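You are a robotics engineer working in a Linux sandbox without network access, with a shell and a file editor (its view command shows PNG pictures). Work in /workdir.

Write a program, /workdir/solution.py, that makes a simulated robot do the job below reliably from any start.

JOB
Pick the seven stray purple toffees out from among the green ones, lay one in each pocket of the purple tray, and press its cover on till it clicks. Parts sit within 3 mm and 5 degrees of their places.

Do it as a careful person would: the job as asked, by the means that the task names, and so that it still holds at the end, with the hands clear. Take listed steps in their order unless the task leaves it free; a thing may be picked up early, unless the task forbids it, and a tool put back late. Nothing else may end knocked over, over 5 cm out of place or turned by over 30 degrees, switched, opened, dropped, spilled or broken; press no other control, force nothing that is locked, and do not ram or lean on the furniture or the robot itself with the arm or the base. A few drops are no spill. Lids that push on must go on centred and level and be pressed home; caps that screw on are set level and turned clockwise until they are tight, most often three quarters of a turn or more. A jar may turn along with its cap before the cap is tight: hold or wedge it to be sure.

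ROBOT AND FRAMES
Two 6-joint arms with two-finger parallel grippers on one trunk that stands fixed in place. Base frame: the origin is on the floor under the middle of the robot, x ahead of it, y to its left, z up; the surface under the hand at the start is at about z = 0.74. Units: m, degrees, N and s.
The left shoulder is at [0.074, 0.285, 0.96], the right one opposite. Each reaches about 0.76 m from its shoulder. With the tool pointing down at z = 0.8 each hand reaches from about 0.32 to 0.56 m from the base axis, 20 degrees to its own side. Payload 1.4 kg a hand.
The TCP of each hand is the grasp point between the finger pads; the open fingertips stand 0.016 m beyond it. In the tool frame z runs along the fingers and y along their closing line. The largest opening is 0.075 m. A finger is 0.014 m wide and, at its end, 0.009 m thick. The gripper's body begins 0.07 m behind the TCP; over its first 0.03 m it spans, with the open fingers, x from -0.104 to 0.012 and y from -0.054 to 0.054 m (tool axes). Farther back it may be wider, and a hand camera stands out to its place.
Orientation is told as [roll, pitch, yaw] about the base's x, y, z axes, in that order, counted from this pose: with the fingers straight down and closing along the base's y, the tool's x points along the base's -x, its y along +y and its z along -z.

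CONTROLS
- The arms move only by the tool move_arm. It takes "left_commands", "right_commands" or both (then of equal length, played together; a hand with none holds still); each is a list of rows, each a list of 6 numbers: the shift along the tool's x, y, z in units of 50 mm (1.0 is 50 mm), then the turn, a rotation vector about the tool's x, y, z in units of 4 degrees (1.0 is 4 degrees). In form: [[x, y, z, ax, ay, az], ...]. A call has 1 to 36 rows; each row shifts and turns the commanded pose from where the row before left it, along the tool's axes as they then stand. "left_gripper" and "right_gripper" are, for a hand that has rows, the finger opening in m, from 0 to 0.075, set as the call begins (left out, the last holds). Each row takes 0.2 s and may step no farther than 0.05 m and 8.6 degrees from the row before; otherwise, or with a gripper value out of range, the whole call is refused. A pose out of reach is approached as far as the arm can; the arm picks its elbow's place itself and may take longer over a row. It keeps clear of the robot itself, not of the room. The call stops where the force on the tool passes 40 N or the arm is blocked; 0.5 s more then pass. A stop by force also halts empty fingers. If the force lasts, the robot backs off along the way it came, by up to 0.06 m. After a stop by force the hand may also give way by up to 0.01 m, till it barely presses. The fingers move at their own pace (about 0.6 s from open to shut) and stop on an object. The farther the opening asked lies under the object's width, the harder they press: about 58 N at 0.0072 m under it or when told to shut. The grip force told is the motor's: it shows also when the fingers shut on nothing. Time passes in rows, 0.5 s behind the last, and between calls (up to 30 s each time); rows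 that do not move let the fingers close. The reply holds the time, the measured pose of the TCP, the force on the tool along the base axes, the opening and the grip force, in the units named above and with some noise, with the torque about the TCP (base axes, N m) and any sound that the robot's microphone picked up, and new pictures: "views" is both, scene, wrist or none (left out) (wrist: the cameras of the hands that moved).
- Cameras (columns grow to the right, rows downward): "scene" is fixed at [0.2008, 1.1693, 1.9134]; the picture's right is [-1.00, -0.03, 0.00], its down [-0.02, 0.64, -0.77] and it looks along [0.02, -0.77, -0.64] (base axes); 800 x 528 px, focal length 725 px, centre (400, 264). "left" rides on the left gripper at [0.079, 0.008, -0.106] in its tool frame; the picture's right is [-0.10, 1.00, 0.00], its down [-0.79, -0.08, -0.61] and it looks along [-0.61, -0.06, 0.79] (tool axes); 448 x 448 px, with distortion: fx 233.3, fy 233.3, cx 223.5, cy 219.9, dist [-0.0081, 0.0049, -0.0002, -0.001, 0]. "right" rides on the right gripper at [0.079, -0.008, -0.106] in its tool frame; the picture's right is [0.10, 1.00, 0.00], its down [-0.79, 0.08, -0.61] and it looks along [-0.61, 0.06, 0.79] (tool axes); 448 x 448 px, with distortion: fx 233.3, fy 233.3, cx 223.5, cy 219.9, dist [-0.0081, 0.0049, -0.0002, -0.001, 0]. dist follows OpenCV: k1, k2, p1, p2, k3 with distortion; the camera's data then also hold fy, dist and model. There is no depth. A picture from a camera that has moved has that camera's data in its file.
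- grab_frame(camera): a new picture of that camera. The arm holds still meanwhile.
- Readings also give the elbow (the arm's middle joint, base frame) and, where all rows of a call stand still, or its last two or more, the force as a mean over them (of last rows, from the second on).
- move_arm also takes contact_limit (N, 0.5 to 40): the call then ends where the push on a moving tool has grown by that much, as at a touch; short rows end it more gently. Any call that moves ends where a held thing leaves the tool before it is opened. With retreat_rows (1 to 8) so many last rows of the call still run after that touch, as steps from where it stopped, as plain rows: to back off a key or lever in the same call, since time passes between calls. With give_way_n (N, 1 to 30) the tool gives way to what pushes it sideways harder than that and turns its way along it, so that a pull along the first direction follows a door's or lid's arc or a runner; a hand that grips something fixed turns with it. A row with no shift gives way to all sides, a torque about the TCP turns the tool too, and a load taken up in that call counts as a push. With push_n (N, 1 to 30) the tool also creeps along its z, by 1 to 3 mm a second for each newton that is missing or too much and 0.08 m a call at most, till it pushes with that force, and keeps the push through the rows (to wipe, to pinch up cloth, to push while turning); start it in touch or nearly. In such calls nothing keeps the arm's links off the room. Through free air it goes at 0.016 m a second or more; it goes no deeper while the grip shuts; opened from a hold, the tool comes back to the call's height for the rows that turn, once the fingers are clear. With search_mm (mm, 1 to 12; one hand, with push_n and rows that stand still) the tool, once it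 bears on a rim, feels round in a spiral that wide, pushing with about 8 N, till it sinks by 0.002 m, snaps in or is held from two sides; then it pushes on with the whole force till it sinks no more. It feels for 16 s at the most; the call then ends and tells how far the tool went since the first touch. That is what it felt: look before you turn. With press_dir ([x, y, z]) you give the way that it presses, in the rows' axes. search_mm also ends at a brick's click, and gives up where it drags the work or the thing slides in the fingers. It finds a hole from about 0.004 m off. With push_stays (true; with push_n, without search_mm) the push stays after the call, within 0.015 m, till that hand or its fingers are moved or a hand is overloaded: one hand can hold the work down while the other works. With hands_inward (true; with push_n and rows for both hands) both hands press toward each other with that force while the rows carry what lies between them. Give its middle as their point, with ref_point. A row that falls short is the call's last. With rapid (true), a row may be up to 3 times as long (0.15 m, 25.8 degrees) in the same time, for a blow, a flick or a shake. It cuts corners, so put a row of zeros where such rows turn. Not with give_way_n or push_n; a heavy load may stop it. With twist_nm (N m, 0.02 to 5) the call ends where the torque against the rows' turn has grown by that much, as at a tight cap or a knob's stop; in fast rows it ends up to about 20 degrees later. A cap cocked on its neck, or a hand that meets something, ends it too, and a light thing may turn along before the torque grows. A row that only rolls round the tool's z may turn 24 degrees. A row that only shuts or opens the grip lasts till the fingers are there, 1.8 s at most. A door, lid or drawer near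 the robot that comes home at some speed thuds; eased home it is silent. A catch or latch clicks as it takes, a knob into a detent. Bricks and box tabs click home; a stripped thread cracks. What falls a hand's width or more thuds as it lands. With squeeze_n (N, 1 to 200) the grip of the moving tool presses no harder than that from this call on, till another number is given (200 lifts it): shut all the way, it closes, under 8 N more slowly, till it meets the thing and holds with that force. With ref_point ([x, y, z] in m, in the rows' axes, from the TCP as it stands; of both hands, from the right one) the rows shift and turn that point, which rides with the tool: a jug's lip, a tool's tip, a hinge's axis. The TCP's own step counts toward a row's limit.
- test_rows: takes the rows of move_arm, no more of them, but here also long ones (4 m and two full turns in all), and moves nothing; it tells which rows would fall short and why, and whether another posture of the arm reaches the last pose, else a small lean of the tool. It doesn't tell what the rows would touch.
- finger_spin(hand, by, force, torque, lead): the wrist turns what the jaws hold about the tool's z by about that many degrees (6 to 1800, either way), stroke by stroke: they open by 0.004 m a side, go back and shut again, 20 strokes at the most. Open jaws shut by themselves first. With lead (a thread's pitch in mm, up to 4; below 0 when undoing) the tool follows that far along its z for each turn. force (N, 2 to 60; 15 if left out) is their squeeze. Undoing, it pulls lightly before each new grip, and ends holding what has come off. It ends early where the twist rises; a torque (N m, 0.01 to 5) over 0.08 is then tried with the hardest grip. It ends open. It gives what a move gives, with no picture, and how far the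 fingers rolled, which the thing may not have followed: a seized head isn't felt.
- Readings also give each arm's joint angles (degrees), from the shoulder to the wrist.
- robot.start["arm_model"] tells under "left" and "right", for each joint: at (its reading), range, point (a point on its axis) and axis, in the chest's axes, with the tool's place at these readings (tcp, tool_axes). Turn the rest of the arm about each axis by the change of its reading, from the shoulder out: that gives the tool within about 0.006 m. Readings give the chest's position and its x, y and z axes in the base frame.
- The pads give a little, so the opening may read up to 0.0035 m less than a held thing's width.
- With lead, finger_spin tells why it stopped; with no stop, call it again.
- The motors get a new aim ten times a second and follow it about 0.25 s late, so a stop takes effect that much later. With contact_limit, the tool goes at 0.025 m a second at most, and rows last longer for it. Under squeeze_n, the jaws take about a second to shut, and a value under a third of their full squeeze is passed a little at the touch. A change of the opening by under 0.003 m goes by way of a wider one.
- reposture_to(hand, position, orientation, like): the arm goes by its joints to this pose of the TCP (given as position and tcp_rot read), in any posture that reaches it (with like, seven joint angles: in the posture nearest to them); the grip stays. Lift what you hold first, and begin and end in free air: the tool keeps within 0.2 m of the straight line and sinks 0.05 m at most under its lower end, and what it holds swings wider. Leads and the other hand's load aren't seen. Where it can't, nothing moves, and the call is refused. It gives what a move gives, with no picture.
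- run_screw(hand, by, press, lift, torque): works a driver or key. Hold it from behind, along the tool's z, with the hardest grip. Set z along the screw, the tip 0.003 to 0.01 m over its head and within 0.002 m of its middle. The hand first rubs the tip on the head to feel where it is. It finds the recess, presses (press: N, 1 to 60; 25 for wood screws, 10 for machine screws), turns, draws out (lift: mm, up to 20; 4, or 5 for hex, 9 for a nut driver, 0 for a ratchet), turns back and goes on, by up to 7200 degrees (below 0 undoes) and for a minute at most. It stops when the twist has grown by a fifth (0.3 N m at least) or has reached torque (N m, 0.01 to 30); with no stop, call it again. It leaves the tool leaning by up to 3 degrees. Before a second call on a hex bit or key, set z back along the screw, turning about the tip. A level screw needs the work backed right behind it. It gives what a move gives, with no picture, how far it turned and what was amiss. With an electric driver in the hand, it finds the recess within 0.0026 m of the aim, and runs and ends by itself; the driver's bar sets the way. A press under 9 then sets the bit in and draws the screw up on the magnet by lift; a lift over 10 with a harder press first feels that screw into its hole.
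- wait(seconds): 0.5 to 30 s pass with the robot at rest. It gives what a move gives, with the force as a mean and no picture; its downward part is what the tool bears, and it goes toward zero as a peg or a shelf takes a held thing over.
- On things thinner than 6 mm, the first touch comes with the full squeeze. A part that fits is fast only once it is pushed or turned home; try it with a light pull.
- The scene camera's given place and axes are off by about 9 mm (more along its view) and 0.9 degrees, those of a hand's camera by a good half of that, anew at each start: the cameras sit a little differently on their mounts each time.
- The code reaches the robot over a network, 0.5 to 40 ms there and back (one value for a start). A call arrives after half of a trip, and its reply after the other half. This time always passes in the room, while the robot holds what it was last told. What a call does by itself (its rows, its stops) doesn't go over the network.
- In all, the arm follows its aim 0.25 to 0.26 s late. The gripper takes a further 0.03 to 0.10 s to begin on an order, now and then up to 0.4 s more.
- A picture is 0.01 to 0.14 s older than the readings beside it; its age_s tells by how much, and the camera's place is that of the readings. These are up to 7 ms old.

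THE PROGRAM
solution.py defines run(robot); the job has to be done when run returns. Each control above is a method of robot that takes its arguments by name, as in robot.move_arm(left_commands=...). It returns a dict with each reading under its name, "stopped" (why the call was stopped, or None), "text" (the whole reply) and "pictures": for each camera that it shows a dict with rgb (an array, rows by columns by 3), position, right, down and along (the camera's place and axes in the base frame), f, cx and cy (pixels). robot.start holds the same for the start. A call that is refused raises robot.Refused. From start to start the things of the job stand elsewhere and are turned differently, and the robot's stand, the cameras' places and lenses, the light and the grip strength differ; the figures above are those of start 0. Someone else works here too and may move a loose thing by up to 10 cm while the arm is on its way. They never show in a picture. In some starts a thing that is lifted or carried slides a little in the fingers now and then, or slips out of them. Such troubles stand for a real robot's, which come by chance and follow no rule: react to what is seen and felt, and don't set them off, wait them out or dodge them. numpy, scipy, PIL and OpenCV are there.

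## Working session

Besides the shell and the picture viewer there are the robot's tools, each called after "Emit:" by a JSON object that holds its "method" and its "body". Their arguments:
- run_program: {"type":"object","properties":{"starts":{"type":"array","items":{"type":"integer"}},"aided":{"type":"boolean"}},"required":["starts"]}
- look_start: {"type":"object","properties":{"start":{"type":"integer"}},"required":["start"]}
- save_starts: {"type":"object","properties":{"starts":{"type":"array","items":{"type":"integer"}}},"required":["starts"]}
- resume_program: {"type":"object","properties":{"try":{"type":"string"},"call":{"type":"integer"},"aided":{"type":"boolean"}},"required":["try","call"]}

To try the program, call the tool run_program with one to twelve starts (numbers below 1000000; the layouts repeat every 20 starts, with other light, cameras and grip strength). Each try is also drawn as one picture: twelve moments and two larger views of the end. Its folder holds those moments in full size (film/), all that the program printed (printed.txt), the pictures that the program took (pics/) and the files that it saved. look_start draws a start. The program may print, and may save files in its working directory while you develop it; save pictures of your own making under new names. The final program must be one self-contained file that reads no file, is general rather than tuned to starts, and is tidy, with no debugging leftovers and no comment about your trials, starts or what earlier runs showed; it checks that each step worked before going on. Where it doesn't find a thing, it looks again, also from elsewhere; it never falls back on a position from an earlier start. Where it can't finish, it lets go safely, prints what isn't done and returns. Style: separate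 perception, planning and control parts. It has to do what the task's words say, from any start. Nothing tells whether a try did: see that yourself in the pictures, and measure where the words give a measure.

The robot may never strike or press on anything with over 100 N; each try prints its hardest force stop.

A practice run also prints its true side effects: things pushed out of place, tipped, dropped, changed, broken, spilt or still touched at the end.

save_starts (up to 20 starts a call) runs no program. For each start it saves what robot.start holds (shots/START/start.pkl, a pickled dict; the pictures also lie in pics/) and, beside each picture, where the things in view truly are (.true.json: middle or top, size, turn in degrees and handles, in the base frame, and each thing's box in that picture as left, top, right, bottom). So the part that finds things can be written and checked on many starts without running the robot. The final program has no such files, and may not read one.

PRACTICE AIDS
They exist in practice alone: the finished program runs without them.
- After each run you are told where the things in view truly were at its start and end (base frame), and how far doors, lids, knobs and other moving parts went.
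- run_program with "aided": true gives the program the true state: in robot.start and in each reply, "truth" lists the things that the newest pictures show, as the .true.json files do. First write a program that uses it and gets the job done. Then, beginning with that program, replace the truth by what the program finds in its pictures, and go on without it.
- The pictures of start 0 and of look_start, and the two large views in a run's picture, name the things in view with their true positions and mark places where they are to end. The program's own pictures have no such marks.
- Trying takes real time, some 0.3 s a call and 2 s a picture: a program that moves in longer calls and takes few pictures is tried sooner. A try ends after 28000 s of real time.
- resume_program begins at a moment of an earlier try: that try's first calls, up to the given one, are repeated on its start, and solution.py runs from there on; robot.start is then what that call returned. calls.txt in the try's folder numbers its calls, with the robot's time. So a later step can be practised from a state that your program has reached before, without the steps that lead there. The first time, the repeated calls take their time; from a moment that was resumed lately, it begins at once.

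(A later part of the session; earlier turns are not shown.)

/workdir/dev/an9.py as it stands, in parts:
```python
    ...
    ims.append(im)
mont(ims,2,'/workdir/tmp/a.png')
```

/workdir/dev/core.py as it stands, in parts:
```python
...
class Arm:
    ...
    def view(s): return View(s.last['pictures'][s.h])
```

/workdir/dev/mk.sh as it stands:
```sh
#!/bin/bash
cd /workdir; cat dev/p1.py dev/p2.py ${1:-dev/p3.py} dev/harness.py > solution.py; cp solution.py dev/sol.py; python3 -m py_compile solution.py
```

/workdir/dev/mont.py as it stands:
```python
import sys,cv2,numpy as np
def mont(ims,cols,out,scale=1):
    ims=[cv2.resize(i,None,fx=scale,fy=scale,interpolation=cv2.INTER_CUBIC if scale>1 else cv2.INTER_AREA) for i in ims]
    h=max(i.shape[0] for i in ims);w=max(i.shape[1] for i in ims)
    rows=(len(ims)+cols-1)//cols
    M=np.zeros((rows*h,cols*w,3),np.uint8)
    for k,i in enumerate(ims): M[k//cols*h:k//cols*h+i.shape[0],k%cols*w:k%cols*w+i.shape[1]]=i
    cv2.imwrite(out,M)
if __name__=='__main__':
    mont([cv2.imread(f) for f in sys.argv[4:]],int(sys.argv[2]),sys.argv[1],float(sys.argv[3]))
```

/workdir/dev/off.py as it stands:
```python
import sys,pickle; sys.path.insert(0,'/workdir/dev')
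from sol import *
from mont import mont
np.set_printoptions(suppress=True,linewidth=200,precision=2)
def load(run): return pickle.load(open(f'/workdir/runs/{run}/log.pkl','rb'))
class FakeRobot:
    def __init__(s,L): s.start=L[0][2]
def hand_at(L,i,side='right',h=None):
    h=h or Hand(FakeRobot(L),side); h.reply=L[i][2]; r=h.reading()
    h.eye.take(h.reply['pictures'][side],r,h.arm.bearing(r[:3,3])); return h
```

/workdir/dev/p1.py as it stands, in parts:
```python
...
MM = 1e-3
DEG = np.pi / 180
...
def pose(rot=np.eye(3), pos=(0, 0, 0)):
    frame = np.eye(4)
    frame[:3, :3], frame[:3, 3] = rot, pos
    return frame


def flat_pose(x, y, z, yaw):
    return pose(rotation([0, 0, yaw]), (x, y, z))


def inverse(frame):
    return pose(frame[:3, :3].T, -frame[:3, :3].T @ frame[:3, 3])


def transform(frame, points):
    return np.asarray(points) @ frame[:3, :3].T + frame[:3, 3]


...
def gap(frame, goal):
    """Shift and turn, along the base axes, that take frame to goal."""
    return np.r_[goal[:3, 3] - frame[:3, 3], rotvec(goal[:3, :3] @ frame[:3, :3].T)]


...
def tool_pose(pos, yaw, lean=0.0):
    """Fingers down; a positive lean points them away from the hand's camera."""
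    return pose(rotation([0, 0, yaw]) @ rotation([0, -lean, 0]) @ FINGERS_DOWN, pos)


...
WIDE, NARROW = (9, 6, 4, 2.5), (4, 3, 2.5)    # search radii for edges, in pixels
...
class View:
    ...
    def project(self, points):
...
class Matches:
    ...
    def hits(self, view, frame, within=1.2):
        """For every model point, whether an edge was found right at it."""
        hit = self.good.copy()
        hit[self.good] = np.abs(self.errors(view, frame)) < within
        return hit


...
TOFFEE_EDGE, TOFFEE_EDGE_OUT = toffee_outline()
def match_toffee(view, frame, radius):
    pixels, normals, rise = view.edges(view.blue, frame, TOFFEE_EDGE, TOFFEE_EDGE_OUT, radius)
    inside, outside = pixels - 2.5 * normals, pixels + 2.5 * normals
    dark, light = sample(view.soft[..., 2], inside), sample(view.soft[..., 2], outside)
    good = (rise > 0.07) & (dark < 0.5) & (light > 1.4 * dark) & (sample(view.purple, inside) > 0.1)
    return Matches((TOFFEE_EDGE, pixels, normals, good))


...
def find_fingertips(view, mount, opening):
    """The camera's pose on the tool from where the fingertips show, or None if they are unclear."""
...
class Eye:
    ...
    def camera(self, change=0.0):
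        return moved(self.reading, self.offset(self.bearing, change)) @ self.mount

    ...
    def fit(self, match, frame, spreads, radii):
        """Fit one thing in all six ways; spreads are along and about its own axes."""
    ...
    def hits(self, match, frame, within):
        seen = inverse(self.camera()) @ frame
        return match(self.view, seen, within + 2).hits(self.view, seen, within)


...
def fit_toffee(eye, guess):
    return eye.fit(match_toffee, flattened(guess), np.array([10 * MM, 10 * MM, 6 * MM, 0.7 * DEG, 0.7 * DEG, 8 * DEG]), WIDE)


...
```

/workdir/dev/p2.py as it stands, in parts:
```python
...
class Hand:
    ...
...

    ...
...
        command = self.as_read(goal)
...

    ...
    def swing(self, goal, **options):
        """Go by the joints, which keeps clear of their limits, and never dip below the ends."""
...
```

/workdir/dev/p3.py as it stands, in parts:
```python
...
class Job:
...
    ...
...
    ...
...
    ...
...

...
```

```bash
            if hand.can_work_at(cover @ tool, opening, 40 * MM) and way_to_put(hand, home, tool, opening) is not None:
                return Grip(tool, opening, 0)
    return None


# ------------------------------------------------------------------- control

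class Setback(Exception):
    """A step didn't work; the job is taken up again from a new look."""


class Hand:
    """Moves one arm, in poses as its eye believes them to be."""

    def __init__(self, robot, side):
        self.robot, self.side = robot, side
        self.arm = Kinematics(robot.start, side)
        self.eye = Eye()
        self.reply = robot.start
        self.command = self.reading()
        self.interrupted = False
        self.sounds = []

    def read(self, name):
        return self.reply[self.side + "_" + name]

    def reading(self):
        turn = Rotation.from_euler("xyz", self.read("tcp_rot"), degrees=True).as_matrix()
        return pose(turn @ FINGERS_DOWN, self.read("position"))

    def pose(self):
        reading = self.reading()
        return moved(reading, self.eye.offset(self.arm.bearing(reading[:3, 3])))

    def holds(self):
        return self.read("width") > 8 * MM and self.read("grasp_force") > 4

    def as_read(self, goal):
        return moved(goal, -self.eye.offset(self.arm.bearing(goal[:3, 3])))

    def reaches(self, goal, opening):
        command = self.as_read(goal)
        return clears_plate(command, opening) and self.arm.solve(command) is not None

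    def can_work_at(self, goal, opening, lift=LIFT):
        return self.reaches(goal, opening) and self.reaches(shifted(goal, z=lift), opening)

    def play(self, path, opening=None, rest=0, look=True, **options):
        """Run through the commanded poses, then take a picture."""
        rows = []
        for before, after in zip([self.command] + path, path):
            step = inverse(before) @ after
            rows.append(np.r_[step[:3, 3] / 0.05, rotvec(step[:3, :3]) / (4 * DEG)].tolist())
        options[self.side + "_commands"] = rows + [[0.0] * 6] * rest
        if opening is not None:
            options[self.side + "_gripper"] = float(np.clip(opening, 0, FULL_OPENING))
        self.reply = self.robot.move_arm(views="wrist" if look else "none", **options)
        self.sounds.append(str(self.reply.get("heard", "")))
        self.interrupted = bool(self.reply["stopped"]) or any("out of reach" in key for key in self.reply)
        if self.interrupted:
            self.command = self.reading()
        elif path:
            self.command = path[-1]
        if look:
            reading = self.reading()
            self.eye.take(self.reply["pictures"][self.side], reading, self.arm.bearing(reading[:3, 3]))

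    def straight(self, command, step=0.035, **options):
        way = gap(self.command, command)
        count = int(max(np.linalg.norm(way[:3]) / step, np.linalg.norm(way[3:]) / (7 * DEG))) + 1
        path = [moved(self.command, way * (i + 1) / count) for i in range(count)]
        self.follow(path, **options)

    def follow(self, path, **options):
        while len(path) > 30:
            self.play(path[:30], **dict(options, look=False))
            if self.interrupted:
                return self.play([], **dict(options, rest=1))
            path = path[30:]
        self.play(path, **options)

    def go(self, goal, **options):
        self.straight(self.as_read(goal), **options)

    def nudge(self, six, **options):
        """Move the command by so much, which also works off the joints' friction."""
        self.straight(moved(self.command, np.asarray(six, float)), **options)

    def rise(self, height, **options):
        self.straight(pose(self.command[:3, :3], self.command[:3, 3] * (1, 1, 0)
                           + (0, 0, self.reading()[2, 3] + height)), step=0.02, **options)

    def grip(self, opening, rest=3, **options):
        self.play([], opening=opening, rest=rest, **options)

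    def swing(self, goal, **options):
        """Go by the joints, which keeps clear of their limits, and never dip below the ends."""
        command = self.as_read(goal)
        first = np.array(self.read("joint angles"))[self.arm.used] * DEG
        last = self.arm.solve(command)
        if last is None:
            return self.straight(command, **options)
        lowest = min(self.command[2, 3], command[2, 3])
        fine = [self.arm.forward(first + (last - first) * share)[0] for share in np.linspace(0, 1, 21)]
        ways = np.array([gap(a, b) for a, b in zip(fine, fine[1:])])
        count = int(20 * max(np.linalg.norm(ways[:, :3], axis=1).max() / 0.033,
                             np.linalg.norm(ways[:, 3:], axis=1).max() / (7 * DEG))) + 1
        path = [self.arm.forward(first + (last - first) * i / count)[0] for i in range(count)]
        path = [shifted(frame, z=max(lowest - frame[2, 3], 0)) for frame in path] + [command]
        start = gap(self.command, path[1])
        near = np.linalg.norm(start[:3]) < 0.048 and np.linalg.norm(start[3:]) < 8.3 * DEG
        self.follow(path[1:] if near else [moved(self.command, start / 2)] + path[1:], **options)

    def steer(self, aim, good_enough, tries=7):
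        """Nudge towards the pose that aim() reads from the newest picture; True once it is there."""
        for attempt in range(tries + 1):
            goal = aim()
            error = gap(self.pose(), goal)
            dbg('steer', error / ([MM] * 3 + [DEG] * 3))
            if good_enough(inverse(goal) @ self.pose()):
                return True
            if attempt == tries or np.linalg.norm(gap(self.reading(), self.command)[:3]) > 12 * MM:
                return False
            self.nudge(error * (1 if np.linalg.norm(error[:3]) > 4 * MM else 0.8), step=0.015)
E
cat > dev/p3.py <<'E'


def within(x, y, z, turn):
    """A test for steer: the tool is no farther off than this along and about its own axes."""
    return lambda off: (np.abs(off[:3, 3]) < (x, y, z)).all() and np.linalg.norm(rotvec(off[:3, :3])) < turn


def need(found, what):
    if found is None or found is False:
        raise Setback(what)
    return found


class Job:
    """The steps of the job, each checked before the next."""

    PARKED = tool_pose((0.28, 0.40, 0.98), 0)
    TRAY_LOOKOUTS = [(0.28, -0.33), (0.31, -0.52), (0.3, -0.15), (0.45, -0.35), (0.33, 0.0), (0.45, -0.55)]
    TOFFEE_LOOKOUTS = [(0.31, -0.02), (0.36, 0.1), (0.36, -0.22), (0.25, 0.1), (0.45, 0.02), (0.25, -0.15),
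                       (0.48, -0.22), (0.42, -0.4), (0.3, -0.45), (0.4, -0.56)]
    COVER_LOOKOUTS = [(0.52, -0.3), (0.5, -0.5), (0.4, -0.3), (0.5, -0.12), (0.3, -0.35), (0.35, -0.55), (0.35, 0.0)]

    def __init__(self, robot):
        self.left, self.right = Hand(robot, "left"), Hand(robot, "right")
        self.tray = None
        self.states = ["unclear"] * len(POCKETS)
        self.loose = []         # purple toffees that are not in a pocket
        self.clearings = []     # places in the bin that the right hand took toffees from
        self.bin_middle = None
        self.closed = False

    # Looking

    def calibrate(self, hand):
        """Find the fingertips against the bare table until two pictures agree."""
        towards_middle = 1 if hand is self.right else -1
        mounts = []
        for y, yaw, lean in ((0.2, 0, 20), (0.25, 10, 25), (0.15, 20, 20), (0.3, -15, 15), (0.1, 25, 25), (0.2, 35, 30),
                             (0.35, 0, 10), (0.3, -30, 20)):
            hand.swing(tool_pose((0.44, -towards_middle * y, 0.94), towards_middle * yaw * DEG, lean * DEG),
                       opening=FULL_OPENING)
            view = hand.eye.view
            mount = find_fingertips(view, inverse(hand.reading()) @ view.pose, hand.read("width"))
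            dbg('mount', None if mount is None else mount[:3, 3] / MM)
            if mount is None:
                continue
            for earlier in mounts:
                if np.linalg.norm(gap(earlier, mount)[:3]) < 1.2 * MM:
                    hand.eye.mount = moved(earlier, gap(earlier, mount) / 2)
                    return
            mounts.append(mount)
        raise Setback(f"the {hand.side} fingertips don't show clearly")

    def look_at(self, hand, target, distance, opening=0.0, **options):
        """Take a picture of the target; False if there is no pose for it."""
        tool = viewpoint(hand, np.asarray(target), distance, **options)
        if tool is not None:
            hand.swing(tool, opening=opening)
        return tool is not None

    def locate_tray(self):
        last_seen = [] if self.tray is None else [self.tray[:2, 3]]
        for x, y in last_seen + self.TRAY_LOOKOUTS:
            if self.look_at(self.right, (x, y, TABLE_Z), 0.3, leans=(-15, -5, 5, 15, 25)):
                tray = find_tray(self.right.eye, (x, y), 0.2)
                if tray is not None:
                    self.tray = tray
                    return
        raise Setback("the tray is not to be seen")

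    def inspect_tray(self):
        """Look into every pocket, from elsewhere too if one is unclear."""
        if self.tray is None:
            self.locate_tray()
        self.states = ["unclear"] * len(POCKETS)
        for distance, leans in ((0.235, (-20, -15, -10, -5, 0, 10)), (0.27, (-10, 0, 10, 20))):
            need(self.look_at(self.right, shifted(self.tray, x=0.01)[:3, 3], distance, leans=leans, rise=0.46),
                 "the tray is out of reach")
            tray = follow_tray(self.right.eye, self.tray)
            if tray is None:
                self.locate_tray()
                continue
            self.tray = tray
            self.states = [pocket_state(self.right.eye, pocket) if state == "unclear" else state
                           for pocket, state in zip(pocket_poses(tray), self.states)]
            dbg(self.states)
            if "unclear" not in self.states:
                return

    def pockets(self, state):
        """The pockets in that state, those nearest the plate first since they are hardest to see."""
        chosen = [pocket for pocket, now in zip(pocket_poses(self.tray), self.states) if now == state]
        return sorted(chosen, key=lambda pocket: pocket[0, 3])

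    def note_toffees(self, found):
        for toffee in found:
            if all(apart(toffee, pocket) > 12 * MM for pocket in self.pockets("filled")):
                self.loose = [other for other in self.loose if apart(other, toffee) > 25 * MM] + [toffee]

    def survey(self):
        """Look round until as many loose toffees are known as there are pockets to fill."""
        self.loose = []
        for x, y in self.TOFFEE_LOOKOUTS:
            if self.look_at(self.right, (x, y, LYING_Z), 0.28, rise=0.33):
                self.note_toffees(find_toffees(self.right.eye, np.array([x, y]), 0.22))
            if len(self.loose) >= len(POCKETS) - self.states.count("filled"):
                break
        need(bool(self.loose), "no more purple toffees are to be seen")
        if self.bin_middle is None:
            self.bin_middle = np.mean([toffee[:2, 3] for toffee in self.loose], axis=0)

    def examine(self, hand, toffee):
        """A close look at a toffee: its pose and the room round it."""
        need(self.look_at(hand, toffee[:3, 3], 0.2, rise=0.36), "a toffee is out of reach")
        found = find_toffees(hand.eye, toffee[:3, 3], 0.13)
        toffee = need(min(found, key=lambda other: apart(other, toffee) if found else 0, default=None), "a toffee is gone")
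        return flattened(toffee), Surroundings(hand.eye, flattened(toffee))

    # Toffees

    def pick(self, hand, toffee, grip):
        """Take the toffee and lift it; gives the tool's pose in its frame."""
        def above(height):
            def aim():
                nonlocal toffee
                toffee = flattened(need(follow_toffee(hand.eye, toffee), "a toffee is gone"))
                return shifted(toffee @ grip.tool, z=height)
            return aim

        hand.swing(shifted(toffee @ grip.tool, z=LIFT), opening=grip.opening)
        hand.go(above(22 * MM)())
        slack = (grip.opening - 2 * TOFFEE_HALF[0]) / 4
        need(hand.steer(above(17 * MM), within(3 * MM, min(slack, 1.5 * MM), 4 * MM, 2.5 * DEG)), "the hand won't settle")
        hand.nudge(gap(hand.pose(), toffee @ grip.tool), step=0.008)
        if not hand.steer(above(0), within(4 * MM, 2 * slack, 1.5 * MM, 4 * DEG), tries=2):
            need(gap(toffee @ grip.tool, hand.pose())[2] < 4 * MM, "the fingers met something")
        hand.grip(0, rest=6, squeeze_n=20)
        need(hand.holds() and abs(hand.read("width") - 2 * TOFFEE_HALF[0]) < 3.5 * MM, "the grip missed")
        tool = inverse(need(follow_toffee(hand.eye, toffee), "the grip missed")) @ hand.pose()
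        dbg('grip', tool[:3, 3] / MM, 'planned', grip.tool[:3, 3] / MM)
        hand.rise(LIFT + 4 * MM)
        return self.check_hold(hand, tool)

    def check_hold(self, hand, tool):
        need(hand.holds(), "a toffee slipped out")
        if camera_x(hand, hand.pose()) < PLATE_X - 5 * MM:
            return tool
        toffee = follow_held_toffee(hand.eye, hand.pose() @ inverse(tool))
        return tool if toffee is None else inverse(toffee) @ hand.pose()

    def release(self, hand):
        hand.grip(hand.read("width") + 6.5 * MM, look=False)
        hand.rise(LIFT, look=False)

    def lay_down(self, hand, tool, place):
        """Lay the held toffee on a clear place in the bin."""
        place = need(way_to_put(hand, place, tool, 38 * MM), "the clear place is out of reach")
        hand.swing(shifted(place @ tool, z=LIFT))
        tool = self.check_hold(hand, tool)
        hand.go(shifted(place @ tool, z=20 * MM), look=False)
        hand.nudge(gap(hand.pose(), shifted(place @ tool, z=1 * MM)), step=0.008, look=False)
        need(hand.holds(), "a toffee slipped out")
        self.release(hand)
        self.loose.append(place)

    def put_in_pocket(self, tool, pocket):
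        hand = self.right
        pocket = need(way_to_put(hand, pocket, tool, 38 * MM), "the pocket is out of reach")
        in_tray = inverse(self.tray) @ pocket
        depth = DECK_H - POCKET_FLOOR_H

        def goal(height):
            return shifted(self.tray @ in_tray @ tool, z=depth + height)

        def above(height, close=True):
            def aim():
                nonlocal tool
                tool = self.check_hold(hand, tool)
                tray = follow_tray(hand.eye, self.tray, close)
                self.tray = need(tray, "the tray has moved")
                return goal(height)
            return aim

        def corners():
            return transform(inverse(self.tray @ in_tray) @ hand.pose() @ inverse(tool), underside(TOFFEE_HALF))

        def lined_up(_):
            off = corners() - underside(TOFFEE_HALF)
            return np.abs(off[:, :2]).max() < 1.1 * MM and np.abs(off[:, 2] - depth - 3 * MM).max() < 3 * MM

        stage = goal(55 * MM)
        hand.swing(shifted(stage, x=max(PLATE_X + 25 * MM - camera_x(hand, stage), 0)))
        hand.go(above(16 * MM, close=False)())
        hand.nudge(gap(hand.pose(), above(3 * MM)()), step=0.008)
        for _ in range(3):
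            hand.steer(above(3 * MM), lined_up)
            hand.nudge(gap(hand.pose(), goal(-6.5 * MM)), step=0.004)
            for again in (True, False):
                error = gap(hand.pose(), above(-6.5 * MM)())
                sunk = depth - TOFFEE_HALF[2] - corners()[:, 2].max()
                dbg('sunk', sunk / MM, (corners() - underside(TOFFEE_HALF)).ravel() / MM)
                if sunk > 2.8 * MM:
                    return self.release(hand)
                if again:
                    hand.nudge(error * (0.5, 0.5, 0.7, 0, 0, 0), step=0.004)
            hand.rise(7 * MM)
        raise Setback("a toffee won't go into its pocket")

    def slide(self, hand, press, shift):
        """Draw a toffee along the floor with the fingertips on its back."""
        hand.swing(shifted(press, z=LIFT), opening=SLIDING_OPENING, look=False)
        hand.go(shifted(press, z=12 * MM), look=False)
        hand.nudge(gap(hand.pose(), shifted(press, z=-6 * MM)), step=0.005, look=False)
        hand.nudge(np.r_[np.multiply(shift, 1 + 3 * MM / np.linalg.norm(shift)), 0, 0, 0, 0], step=0.004, look=False)
        hand.rise(LIFT, look=False)

    def free_clearings(self, toffee):
        return [place for place in self.clearings if all(apart(place, other) > 0.04 for other in self.loose + [toffee])]

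    def fetch(self, toffee):
        """One step towards getting this toffee into a pocket, by the right hand."""
        hand = self.right
        toffee, surroundings = self.examine(hand, toffee)
        self.loose = [other for other in self.loose if apart(other, toffee) > 25 * MM]
        plan = plan_move(hand, toffee, self.pockets("empty"), surroundings, self.bin_middle)
        if plan is not None:
            grip, pocket = plan
            tool = self.pick(hand, toffee, grip)
            if abs(toffee[2, 3] - LYING_Z) < 8 * MM and apart(toffee, self.tray) > 0.15:
                self.clearings = [place for place in self.clearings if apart(place, toffee) > 0.03] + [toffee]
            self.put_in_pocket(tool, pocket)
            return self.inspect_tray()
        if self.bring_nearer(toffee):
            return
        press, shift = need(plan_slide(hand, toffee, surroundings, self.bin_middle), "there is no way to grip a toffee")
        self.slide(hand, press, shift)
        self.loose.append(shifted(toffee, *shift))

    def bring_nearer(self, toffee):
        """Have the left hand lay the toffee where the right hand took one; False if it can't."""
        hand, places = self.left, self.free_clearings(toffee)
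        if not any(hand.can_work_at(toffee @ grip.tool, grip.opening) for grip in TOFFEE_GRIPS[::6]) or not places:
            return False
        self.look_at(self.right, self.tray[:3, 3], 0.27)
        if hand.eye.mount is None:
            self.calibrate(hand)
        else:
            hand.swing(tool_pose((0.32, 0.17, 0.95), -30 * DEG, 10 * DEG), look=False)
        toffee, surroundings = self.examine(hand, toffee)
        grip, place = need(plan_move(hand, toffee, places, surroundings, self.bin_middle), "there is no way to grip a toffee")
        self.lay_down(hand, self.pick(hand, toffee, grip), place)
        self.park()
        return True

    def park(self):
        hand = self.left
        if hand.pose()[2, 3] < 0.93:
            hand.swing(tool_pose((0.32, 0.14, 0.95), -30 * DEG, 10 * DEG), look=False)
        hand.swing(self.PARKED, look=False)

    def let_go(self, hand):
        """After a setback: set down what is held, and get the hand up out of the way."""
        if hand.holds():
            for _ in range(12):
                before = hand.pose()[2, 3]
                hand.nudge((0, 0, -min(10 * MM, before - TABLE_Z - 0.02), 0, 0, 0), step=0.005, look=False)
                if before - hand.pose()[2, 3] < 4 * MM:
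                    break
            hand.grip(hand.read("width") + 6.5 * MM, look=False)
        if hand.pose()[2, 3] < 0.82:
            hand.rise(0.835 - hand.pose()[2, 3], look=False)

    def fill_tray(self):
        setbacks = 0
        for _ in range(60):
            try:
                if self.right.eye.mount is None:
                    self.calibrate(self.right)
                if "unclear" in self.states:
                    self.inspect_tray()
                if self.states.count("filled") == len(POCKETS):
                    return True
                if not self.loose:
                    self.survey()
                self.loose.sort(key=lambda toffee: self.right.arm.distance(toffee[:3, 3]))
                toffee = self.loose.pop(0)
                direct = plan_move(self.right, toffee, self.pockets("empty"), None, self.bin_middle)
                if direct is not None or toffee[0, 3] < 0.24 or not self.bring_nearer(toffee):
                    self.fetch(toffee)
            except Setback as setback:
                print("Trying again:", setback)
                setbacks += 1
                self.let_go(self.left)
                self.let_go(self.right)
                self.park()
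                self.loose, self.states = [], ["unclear"] * len(POCKETS)
                if setbacks > 8:
                    break
        return False

    # The cover

    def locate_cover(self):
        for x, y in self.COVER_LOOKOUTS:
            if self.look_at(self.right, (x, y, TABLE_Z + HANDLE_H), 0.24, opening=FULL_OPENING, rise=0.33):
                cover = find_cover(self.right.eye, (x, y), 0.2)
                if cover is not None:
                    return cover
        raise Setback("the cover is not to be seen")

    def take_cover(self, cover):
        """Grip the handle and lift; gives the tool's pose in the cover's frame."""
        hand = self.right
        grip = need(plan_cover_grip(hand, cover, self.tray), "the cover is out of reach")

        def above(height):
            def aim():
                nonlocal cover
                cover = need(follow_cover(hand.eye, cover), "the cover has moved")
                return shifted(cover @ grip.tool, z=height)
            return aim

        hand.swing(shifted(cover @ grip.tool, z=40 * MM), opening=grip.opening)
        need(hand.steer(above(28 * MM), within(3 * MM, 2.5 * MM, 5 * MM, 2.5 * DEG)), "the hand won't settle")
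        hand.nudge(gap(hand.pose(), cover @ grip.tool), step=0.01)
        hand.steer(above(0), within(2 * MM, 2 * MM, 2 * MM, 1.5 * DEG), tries=4)
        hand.grip(0, rest=6, squeeze_n=45)
        need(hand.holds(), "the grip missed the handle")
        tool = inverse(need(follow_cover(hand.eye, cover), "the grip missed the handle")) @ hand.pose()
        hand.rise(45 * MM)
        return self.check_cover_hold(tool)

    def check_cover_hold(self, tool):
        hand = self.right
        need(hand.holds(), "the cover slipped out")
        cover = hand.pose() @ inverse(tool)
        fit = eye_fit = hand.eye.fit(match_cover, cover, np.array([1 * MM, 3 * MM, 2 * MM, 3 * DEG, 0.5 * DEG, 0.5 * DEG]), WIDE)
        dbg('cover held', gap(np.eye(4), inverse(cover) @ fit.pose) / ([MM] * 3 + [DEG] * 3), fit.hits.mean())
        return tool

    def press_cover_on(self, tool):
        hand = self.right
        home = need(way_to_put(hand, shifted(self.tray, z=COVER_HOME_H), tool, 30 * MM), "the tray is out of reach")
        in_tray = inverse(self.tray) @ home
        rim = underside(COVER_HALF * (1, 1, 0))

        def goal(height):
            return shifted(self.tray @ in_tray @ tool, z=height)

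        def above(height, close=True):
            def aim():
                nonlocal tool
                tool = self.check_cover_hold(tool)
                self.tray = need(follow_tray(hand.eye, self.tray, close), "the tray has moved")
                return goal(height)
            return aim

        def off():
            return transform(inverse(self.tray @ in_tray) @ hand.pose() @ inverse(tool), rim) - rim

        def lined_up(_):
            return np.abs(off()[:, :2]).max() < 1.2 * MM and np.abs(off()[:, 2] - 14 * MM).max() < 3.5 * MM

        hand.swing(goal(55 * MM))
        hand.go(above(26 * MM, close=False)())
        hand.nudge(gap(hand.pose(), above(14 * MM)()), step=0.008)
        hand.steer(above(14 * MM), lined_up)
        hand.sounds.clear()
        hand.nudge(gap(hand.pose(), goal(2 * MM)), step=0.004)
        for _ in range(8):
            above(0)()
            dbg('off', off().ravel() / MM)
            clicked = any("snap" in sound or "click" in sound for sound in hand.sounds)
            hand.nudge((0, 0, -4 * MM, 0, 0, 0))
            if clicked:
                break
        hand.rise(-1 * MM, look=False)
        need(clicked, "the cover didn't click")
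        hand.grip(hand.read("width") + 16 * MM, look=False)
        hand.rise(LIFT, look=False)

    def close_tray(self):
        for _ in range(5):
            try:
                self.press_cover_on(self.take_cover(self.locate_cover()))
                self.look_at(self.right, self.tray[:3, 3], 0.27, leans=(-10, 0, 10))
                return True
            except Setback as setback:
                print("Trying again:", setback)
                self.let_go(self.right)
        return False

    def run(self):
        self.park()
        if not self.fill_tray():
            print("Not done:", len(POCKETS) - self.states.count("filled"), "pockets lack a toffee, and the cover is off.")
        elif not self.close_tray():
            print("Not done: the cover is not pressed on.")
        else:
            print("Done.")


def run(robot):
    Job(robot).run()
E
cat >> dev/harness.py <<'E'
_maps=[]
def dbg_map(s,blue,taken):
    import os
    if os.path.exists('calls.txt') or 'runs' in os.getcwd():
        _maps.append(0); im=np.dstack([np.clip(np.nan_to_num(blue)*200,0,255)]*3).astype('uint8'); im[...,2]=np.maximum(im[...,2],taken*140); cv2.imwrite(f'map{len(_maps):02d}.png',im)
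E
sed -i 's/s.log.append((n,k,r,who))/s.log.append((n,k,r,who))/' dev/harness.py
dev/mk.sh && echo ok
```

```text
ok
```

Emit:
{"method": "run_program", "body": {"starts": [3]}}

```text
start 3: the program ran to its end; ended at 138 s after 67 calls; force stops 0; side effects: none; picture: runs/011_start3/film.png
truly, at the start (base frame, m): tasting tray middle [0.241, -0.348, 0.747], turned -88.0 degrees; purple toffee middle [0.252, 0.051, 0.752], turned 175.0 degrees; purple toffee middle [0.255, -0.096, 0.752], turned 171.0 degrees; purple toffee middle [0.344, 0.096, 0.752], turned -8.0 degrees; purple toffee middle [0.334, -0.004, 0.752], turned 137.0 degrees; purple toffee middle [0.346, -0.141, 0.752], turned -80.0 degrees; purple toffee middle [0.413, 0.055, 0.752], turned 12.0 degrees; purple toffee middle [0.435, -0.057, 0.752], turned -174.0 degrees; tray cover middle [0.511, -0.36, 0.765], turned 128.0 degrees; green toffee middle [0.273, -0.049, 0.752], turned -103.0 degrees; green toffee middle [0.256, 0.0, 0.752], turned 80.0 degrees; green toffee middle [0.346, -0.088, 0.752], turned -84.0 degrees; green toffee middle [0.356, -0.052, 0.752], turned 96.0 degrees; low sweet bin middle [0.344, -0.024, 0.765], turned -87.0 degrees; green toffee middle [0.267, -0.159, 0.752], turned 102.0 degrees; green toffee middle [0.327, 0.048, 0.752], turned -93.0 degrees
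truly, at the end (base frame, m): tasting tray middle [0.241, -0.348, 0.747], turned -88.0 degrees; purple toffee middle [0.252, 0.051, 0.752], turned 175.0 degrees; purple toffee middle [0.208, -0.415, 0.754], turned 92.0 degrees; purple toffee middle [0.344, 0.096, 0.752], turned -8.0 degrees; purple toffee middle [0.334, -0.004, 0.752], turned 137.0 degrees; purple toffee middle [0.346, -0.141, 0.752], turned -80.0 degrees; purple toffee middle [0.413, 0.055, 0.752], turned 12.0 degrees; purple toffee middle [0.435, -0.057, 0.752], turned -174.0 degrees; tray cover middle [0.511, -0.36, 0.765], turned 128.0 degrees; green toffee middle [0.327, 0.048, 0.752], turned -93.0 degrees; stand post middle [0.293, 0.205, 0.795], turned -90.0 degrees; green toffee middle [0.264, 0.107, 0.752], turned -86.0 degrees; green toffee middle [0.42, 0.108, 0.752], turned 94.0 degrees; green toffee middle [0.412, 0.002, 0.752], turned -74.0 degrees; low sweet bin middle [0.344, -0.024, 0.765], turned -87.0 degrees; lollipop sign middle [0.385, 0.24, 0.807], turned -90.0 degrees
Trying again: a toffee is out of reach
Trying again: a toffee is out of reach
Trying again: a toffee is out of reach
Trying again: a toffee is out of reach
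Trying again: a toffee is out of reach
Trying again: a toffee is out of reach
Trying again: a toffee is out of reach
Trying again: a toffee is out of reach
Trying again: a toffee is out of reach
Not done: 7 pockets lack a toffee, and the cover is off.
```

```bash
cd /workdir; cut -c1-200 runs/011_start3/trace.txt | head -90
```

```text
1 4.2 park>swing>follow l [0.2799, 0.4034, 0.9801] [0.7, 0.4, 0.3] F[3.6, 1.3, 2.8] w0.0748 g0.1  
2 6.3 fill_tray>calibrate>swing>follow r [0.4397, -0.2005, 0.945] [0.4, -20.2, 0.2] F[1.3, 0.7, 0.8] w0.0751 g0.0  
   # mount [  79.75   -4.93 -113.75]
3 7.4 fill_tray>calibrate>swing>follow r [0.4415, -0.2487, 0.9401] [-0.1, -24.7, 10.1] F[5.1, 1.1, 1.3] w0.0751 g0.0  
   # mount [  79.86   -5.12 -113.44]
4 9.4 fill_tray>inspect_tray>locate_tray>look_at>swing>follow r [0.3203, -0.3388, 0.9104] [-0.1, 14.8, -7.7] F[-1.2, 0.0, -0.1] w0.0003 g35.3  
   # level match_tray [ 238.83 -342.33  740.  ] -91.96 282 370 [-1.8  -5.04 -7.44] True
5 11.2 fill_tray>inspect_tray>look_at>swing>follow r [0.3103, -0.3583, 0.8471] [1.5, 25.1, -11.9] F[-0.2, 1.2, 1.2] w0.0003 g35.2  
   # level match_tray [ 242.92 -341.86  740.  ] -92.07 318 370 [ -0.94  -5.08 -10.34] True
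   # ['empty', 'empty', 'empty', 'empty', 'empty', 'empty', 'empty']
6 14.5 fill_tray>survey>look_at>swing>follow r [0.3027, -0.0299, 0.9132] [1.4, 4.8, 48.3] F[-4.5, -5.0, -2.6] w0.0003 g35.3  
   # toffees [([336, -156, 739], 0.67), ([432, -76, 739], 0.86), ([332, -17, 743], 0.92), ([253, 42, 747], 0.86), ([348, 84, 743], 0.75), ([417, 39, 739], 0.61)]
7 16.3 fill_tray>survey>look_at>swing>follow r [0.3391, 0.0651, 0.9083] [1.2, -5.0, 52.8] F[-6.8, -8.6, -2.9] w0.0003 g35.0  
   # toffees [([411, 40, 738], 0.89), ([343, 85, 741], 0.89)]
8 19.6 fill_tray>survey>look_at>swing>follow r [0.3463, -0.2261, 0.9119] [0.7, 5.3, 15.1] F[5.8, 1.1, 1.4] w0.0003 g35.5  
   # toffees [([261, -93, 749], 0.94), ([442, -65, 750], 0.78), ([349, -142, 745], 0.83), ([344, -5, 751], 0.83)]
9 21.8 fill_tray>fetch>examine>look_at>swing>follow r [0.2746, -0.0813, 0.8379] [1.0, 4.7, 46.2] F[-1.3, -0.3, 2.5] w0.0003 g35.1  
   # toffees [([253, -107, 744], 0.92), ([258, 40, 748], 0.86), ([342, -157, 741], 0.89)]
10 23.8 fill_tray>fetch>pick>swing>follow r [0.2536, -0.103, 0.8305] [3.6, 18.3, 78.4] F[-1.2, -2.0, 0.8] w0.0411 g0.0  
   # toffee [ 255.61 -112.02  746.62] 167.56 0.97
11 24.7 fill_tray>fetch>pick>go>follow r [0.2558, -0.1091, 0.7962] [3.7, 18.5, 78.7] F[-1.0, 0.1, 1.6] w0.0411 g0.1  
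   # toffee [ 256.95 -112.69  747.35] 167.59 0.83
   # steer [ 1.7  -1.06 -6.74 -0.18  0.1  -0.05]
12 25.5 fill_tray>fetch>pick>steer>nudge>follow r [0.2555, -0.1109, 0.7886] [4.1, 19.0, 78.7] F[-0.5, 2.3, 0.7] w0.0411 g0.0  
   # toffee [ 256.87 -112.41  747.49] 167.42 0.81
   # steer [ 1.93  1.02  1.    0.25 -0.36 -0.08]
13 26.3 fill_tray>fetch>pick>steer>nudge>follow r [0.2571, -0.11, 0.7883] [3.9, 18.6, 78.6] F[-0.9, -0.1, -0.4] w0.0411 g0.1  
   # toffee [ 256.96 -112.24  748.14] 167.39 0.81
   # steer [ 0.43  0.29  1.95 -0.1  -0.1  -0.08]
14 27.3 fill_tray>fetch>pick>nudge>follow r [0.2585, -0.1077, 0.7743] [3.7, 18.2, 78.6] F[0.1, -1.0, 0.2] w0.0411 g0.0  
   # toffee [ 256.46 -112.25  748.36] 167.45 0.75
   # steer [-1.48 -2.02 -0.84 -0.46  0.17 -0.11]
15 29.9 fill_tray>fetch>pick>grip r [0.2586, -0.1092, 0.7739] [3.5, 18.7, 78.4] F[-0.5, 0.1, 0.2] w0.0302 g17.8  
   # toffee [ 257.81 -112.55  748.39] 166.96 0.69
   # grip [-0.02 -3.34 15.19] planned [ 0.   -2.59 14.77]
16 31.3 fill_tray>fetch>pick>rise>follow r [0.2591, -0.1094, 0.8369] [3.7, 19.0, 78.5] F[-1.0, 0.0, -1.5] w0.0302 g17.4  
   # held 0.2 0.9 0.61
   # slipped [ 0.47  3.83 -8.48 27.49 -0.35  1.16] 0.72
17 34.8 fill_tray>fetch>put_in_pocket>swing>follow r [0.292, -0.4061, 0.8504] [2.1, -8.0, -3.2] F[3.4, -2.8, -0.8] w0.0302 g17.6  
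   # held 0.2 1.0 0.75
   # slipped [ -0.36  -0.16   8.36 -25.37  -0.2   -0.81] 0.81
   # level match_tray [ 244.76 -338.62  740.  ] -90.8 220 370 [-1.88 -4.76 -0.18] True
18 36.5 fill_tray>fetch>put_in_pocket>go>follow r [0.2097, -0.4018, 0.7955] [3.8, 15.3, 0.1] F[1.5, -1.0, -0.2] w0.0302 g17.7  
   # level match_tray [ 246.27 -343.6   740.  ] -91.79 119 370 [-1.57 -4.93 -1.34] True
19 37.5 fill_tray>fetch>put_in_pocket>nudge>follow r [0.2096, -0.4091, 0.7811] [3.4, 15.4, -0.4] F[-0.1, 2.4, 2.0] w0.0302 g17.5  
   # level match_tray [ 246.02 -344.18  740.  ] -92.41 133 370 [-1.13 -5.08 -2.63] True
   # steer [ 0.11  0.12  2.97 -0.29  0.62 -1.03]
20 38.3 fill_tray>fetch>put_in_pocket>steer>nudge>follow r [0.212, -0.4102, 0.782] [3.2, 15.6, -1.3] F[-1.3, 1.3, -0.1] w0.0302 g17.8  
   # level match_tray [ 246.11 -344.    740.  ] -92.14 157 370 [-0.57 -5.12 -4.8 ] True
   # steer [-1.89  1.23  4.24 -0.59  0.85  0.09]
21 39.1 fill_tray>fetch>put_in_pocket>steer>nudge>follow r [0.2084, -0.4089, 0.7845] [2.8, 16.9, -1.3] F[0.1, -0.8, -1.1] w0.0302 g17.3  
   # level match_tray [ 246.26 -343.29  740.  ] -91.79 152 370 [-0.21 -5.17 -5.66] True
   # steer [ 2.27  0.41  2.6  -0.48 -0.24  0.42]
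22 40.0 fill_tray>fetch>put_in_pocket>steer>nudge>follow r [0.2104, -0.4085, 0.787] [2.3, 16.6, -1.4] F[-0.5, -0.3, 1.4] w0.0302 g17.9  
   # level match_tray [ 246.36 -343.32  740.  ] -91.62 167 370 [ 0.04 -5.12 -6.24] True
   # steer [ 0.55 -0.12  0.68 -0.24  0.18  0.55]
23 41.2 fill_tray>fetch>put_in_pocket>nudge>follow r [0.2124, -0.4092, 0.7809] [1.7, 16.5, -0.8] F[-0.2, -1.4, 0.4] w0.0302 g17.8  
   # level match_tray [ 246.08 -343.42  740.  ] -91.56 168 370 [ 0.14 -5.09 -6.42] True
   # sunk 3.75 [-0.45 -1.82  4.05 -0.58 -1.82  3.75 -0.45 -1.75  3.91 -0.58 -1.76  3.61]
24 42.6 fill_tray>fetch>put_in_pocket>release>grip r [0.2113, -0.4085, 0.7803] [1.7, 16.9, -1.1] F[-1.2, 0.1, -0.4] w0.0362 g0.1  
25 44.0 fill_tray>fetch>put_in_pocket>release>rise>follow r [0.2114, -0.4079, 0.84] [1.7, 17.0, -1.1] F[-0.3, 0.6, 0.0] w0.0362 g0.0  
26 45.4 fill_tray>fetch>inspect_tray>look_at>swing>follow r [0.3162, -0.3571, 0.8454] [-0.6, 25.0, -12.3] F[1.8, -1.7, -0.7] w0.0154 g0.1  
   # level match_tray [ 243.04 -340.27  740.  ] -91.79 268 370 [ -0.75  -5.03 -10.51] True
   # pocket 0.0 [ 0.98  2.13  0.12 -0.08 -0.06 -0.81] 0.53
   # ['empty', 'empty', 'empty', 'filled', 'empty', 'empty', 'empty']
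27 46.4 fill_tray>park>swing>follow l [0.2793, 0.4029, 0.9796] [0.6, 0.4, 0.3] F[1.1, 0.0, 0.9] w0.0748 g0.1  
28 47.1 fill_tray>inspect_tray>look_at>swing>follow r [0.3161, -0.3539, 0.8463] [0.7, 24.9, -11.6] F[3.6, -1.3, -1.5] w0.0 g45.0  
   # level match_tray [ 242.82 -339.74  740.  ] -91.91 273 370 [ -1.05  -5.04 -10.9 ] True
   # pocket 0.0 [ 1.01  2.13  0.12 -0.09 -0.07 -0.45] 0.44
   # ['empty', 'empty', 'empty', 'filled', 'empty', 'empty', 'empty']
29 50.2 fill_tray>survey>look_at>swing>follow r [0.3064, -0.0316, 0.9115] [1.0, 4.3, 48.5] F[0.1, -0.4, -0.8] w0.0 g45.6  
   # toffees [([433, -76, 741], 0.83), ([334, -17, 744], 0.86), ([338, -156, 740], 0.69), ([254, 42, 746], 0.72), ([350, 84, 742], 0.78)]
30 52.1 fill_tray>survey>look_at>swing>follow r [0.3401, 0.0651, 0.9097] [1.2, -5.1, 53.0] F[-6.1, -10.2, -2.7] w0.0 g45.2  
   # toffees [([343, 84, 740], 0.89), ([411, 40, 737], 0.86)]
31 53.4 fill_tray>park>swing>follow l [0.2792, 0.4029, 0.9796] [0.6, 0.4, 0.3] F[0.4, 0.4, -0.1] w0.0748 g0.0  
32 57.4 fill_tray>inspect_tray>look_at>swing>follow r [0.3162, -0.3514, 0.8476] [1.1, 25.3, -11.2] F[5.2, -0.4, -1.5] w0.0 g45.2  
   # level match_tray [ 242.57 -341.51  740.  ] -92.08 274 370 [ -0.98  -4.97 -10.78] True
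   # pocket 0.0 [ 1.36  2.38  0.12 -0.11 -0.03  0.02] 0.42
   # ['empty', 'empty', 'empty', 'filled', 'empty', 'empty', 'empty']
33 60.5 fill_tray>survey>look_at>swing>follow r [0.3058, -0.0335, 0.9104] [1.2, 4.3, 48.4] F[-1.0, -1.5, -1.2] w0.0 g45.5  
   # toffees [([254, 42, 746], 0.97), ([334, -17, 743], 0.94), ([433, -76, 740], 0.86), ([338, -156, 739], 0.75), ([349, 85, 742], 0.83)]
34 62.4 fill_tray>survey>look_at>swing>follow r [0.3406, 0.0656, 0.9093] [1.0, -5.4, 53.0] F[-6.1, -6.0, -2.4] w0.0 g45.5  
   # toffees [([343, 84, 741], 0.83), ([411, 40, 737], 0.97)]
35 63.7 fill_tray>park>swing>follow l [0.2791, 0.4028, 0.9795] [0.6, 0.4, 0.3] F[0.1, 0.7, 0.2] w0.0748 g0.0  
36 67.6 fill_tray>inspect_tray>look_at>swing>follow r [0.314, -0.3537, 0.8492] [0.9, 25.4, -11.8] F[0.3, 1.2, 0.1] w0.0 g45.2  
   # level match_tray [ 242.5  -341.77  740.  ] -92.09 281 370 [ -0.94  -5.03 -10.51] True
   # pocket 0.0 [ 0.65  2.22  0.14 -0.09 -0.04 -1.2 ] 0.5
   # ['empty', 'empty', 'empty', 'filled', 'empty', 'empty', 'empty']
37 70.6 fill_tray>survey>look_at>swing>follow r [0.3036, -0.0326, 0.9104] [1.1, 4.4, 48.2] F[1.3, 1.5, 0.3] w0.0 g45.7  
   # toffees [([255, 42, 748], 0.89), ([434, -75, 740], 0.83), ([339, -155, 739], 0.72), ([334, -17, 745], 0.86), ([350, 84, 745], 0.67)]
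```

```bash
cd /workdir/dev; cat > an11.py <<'E'
from off import *
L=load('011_start3');h=hand_at(L,2);e=h.eye;e.mount=find_fingertips(e.view,inverse(e.reading)@e.view.pose,h.read('width'))
e.error=np.array([-.94*DEG,-5.08*DEG,-10.34*MM]);e.levelled=True
ims=[]
def draw(f,box=(160,120,290,270),sc=4,label=''):
    v=e.view;im=cv2.resize((np.clip(v.rgb[box[1]:box[3],box[0]:box[2],::-1]/1.2,0,1)**.6*255).astype('uint8'),None,fx=sc,fy=sc,interpolation=cv2.INTER_CUBIC)
    S=inverse(e.camera())@f;m=match_toffee(v,S,4)
    for a,g in zip(v.project(transform(S,TOFFEE_EDGE)),m.good): cv2.circle(im,tuple(((a-box[:2]+.5)*sc).astype(int)),2,(0,0,255) if g else (0,255,255),-1)
    for a in m.pixels: cv2.circle(im,tuple(((a-box[:2]+.5)*sc).astype(int)),1,(0,255,0),-1)
    cv2.putText(im,label,(3,16),0,.6,(0,255,255),2);ims.append(im)
t=flat_pose(.256,-.112,.747,167.5*DEG)
for i in (10,13,15):
    hand_at(L,i,h=h);t=fit_toffee(e,t).pose;draw(t,label=str(i))
    f=e.fit(match_toffee,t,np.array([.01,.01,.01,.2,.2,.2]),NARROW);print(i,gap(np.eye(4),inverse(t)@f.pose)/([MM]*3+[DEG]*3),f.hits.mean())
held=inverse(h.pose())@t
for i in (16,17,22):
    hand_at(L,i,h=h);draw(h.pose()@held,label=str(i))
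mont(ims,3,'/workdir/tmp/a.png')
E
python3 an11.py
```

```text
10 [0.06 0.1  0.89 1.83 2.89 0.03] 0.9722222222222222
13 [0.04 0.15 0.66 1.64 1.62 0.12] 0.8333333333333334
15 [0.05 0.21 0.78 1.58 2.26 0.07] 0.7222222222222222
```

View /workdir/tmp/a.png

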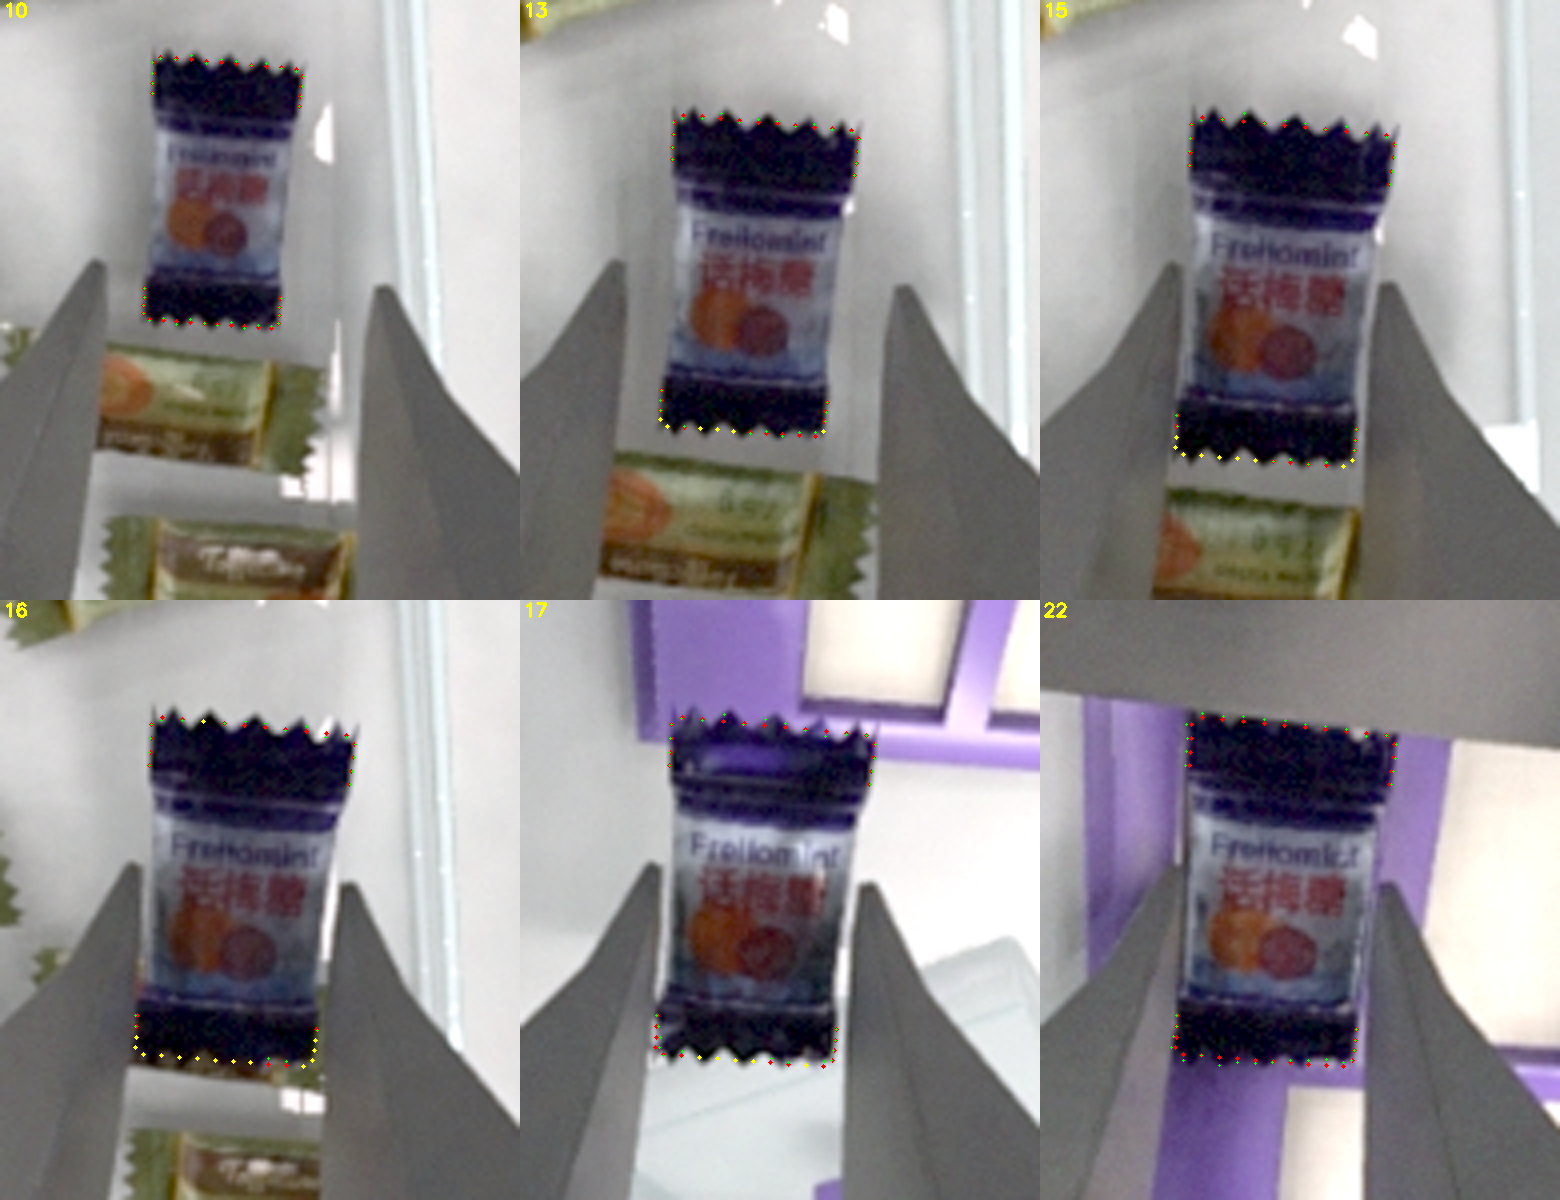

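```bash
cd /workdir
cat dev/p3.py | sed '/^def run(robot)/,$d' > dev/e10.py; cat >> dev/e10.py <<'E'
def run(robot):
    J=Job(robot);J.park();R=J.right;J.calibrate(R);J.locate_tray()
    ray=np.array([0,-.42,1]);ray/=np.linalg.norm(ray)
    for target,dist,yaws in ((J.tray[:3,3]+(.02,0,0),.25,(-80,-45,0,45,80)),(J.tray[:3,3]+(.02,.07,0),.19,(80,40,0)),(J.tray[:3,3]+(.02,-.07,0),.19,(0,-40,-80)),((.33,0,.75),.22,(0,45,90)),((.33,.06,.75),.2,(90,45))):
        for yaw in yaws:
            for lean in (-15,10):
                T=tool_pose((0,0,0),yaw*DEG,lean*DEG);T[:3,3]=target-transform(T,transform(R.eye.mount,ray*dist))
                if T[2,3]>.81 and R.reaches(T,.01): R.swing(T,opening=.004)
E
dev/mk.sh dev/e10.py
```

```text
(no output)
```

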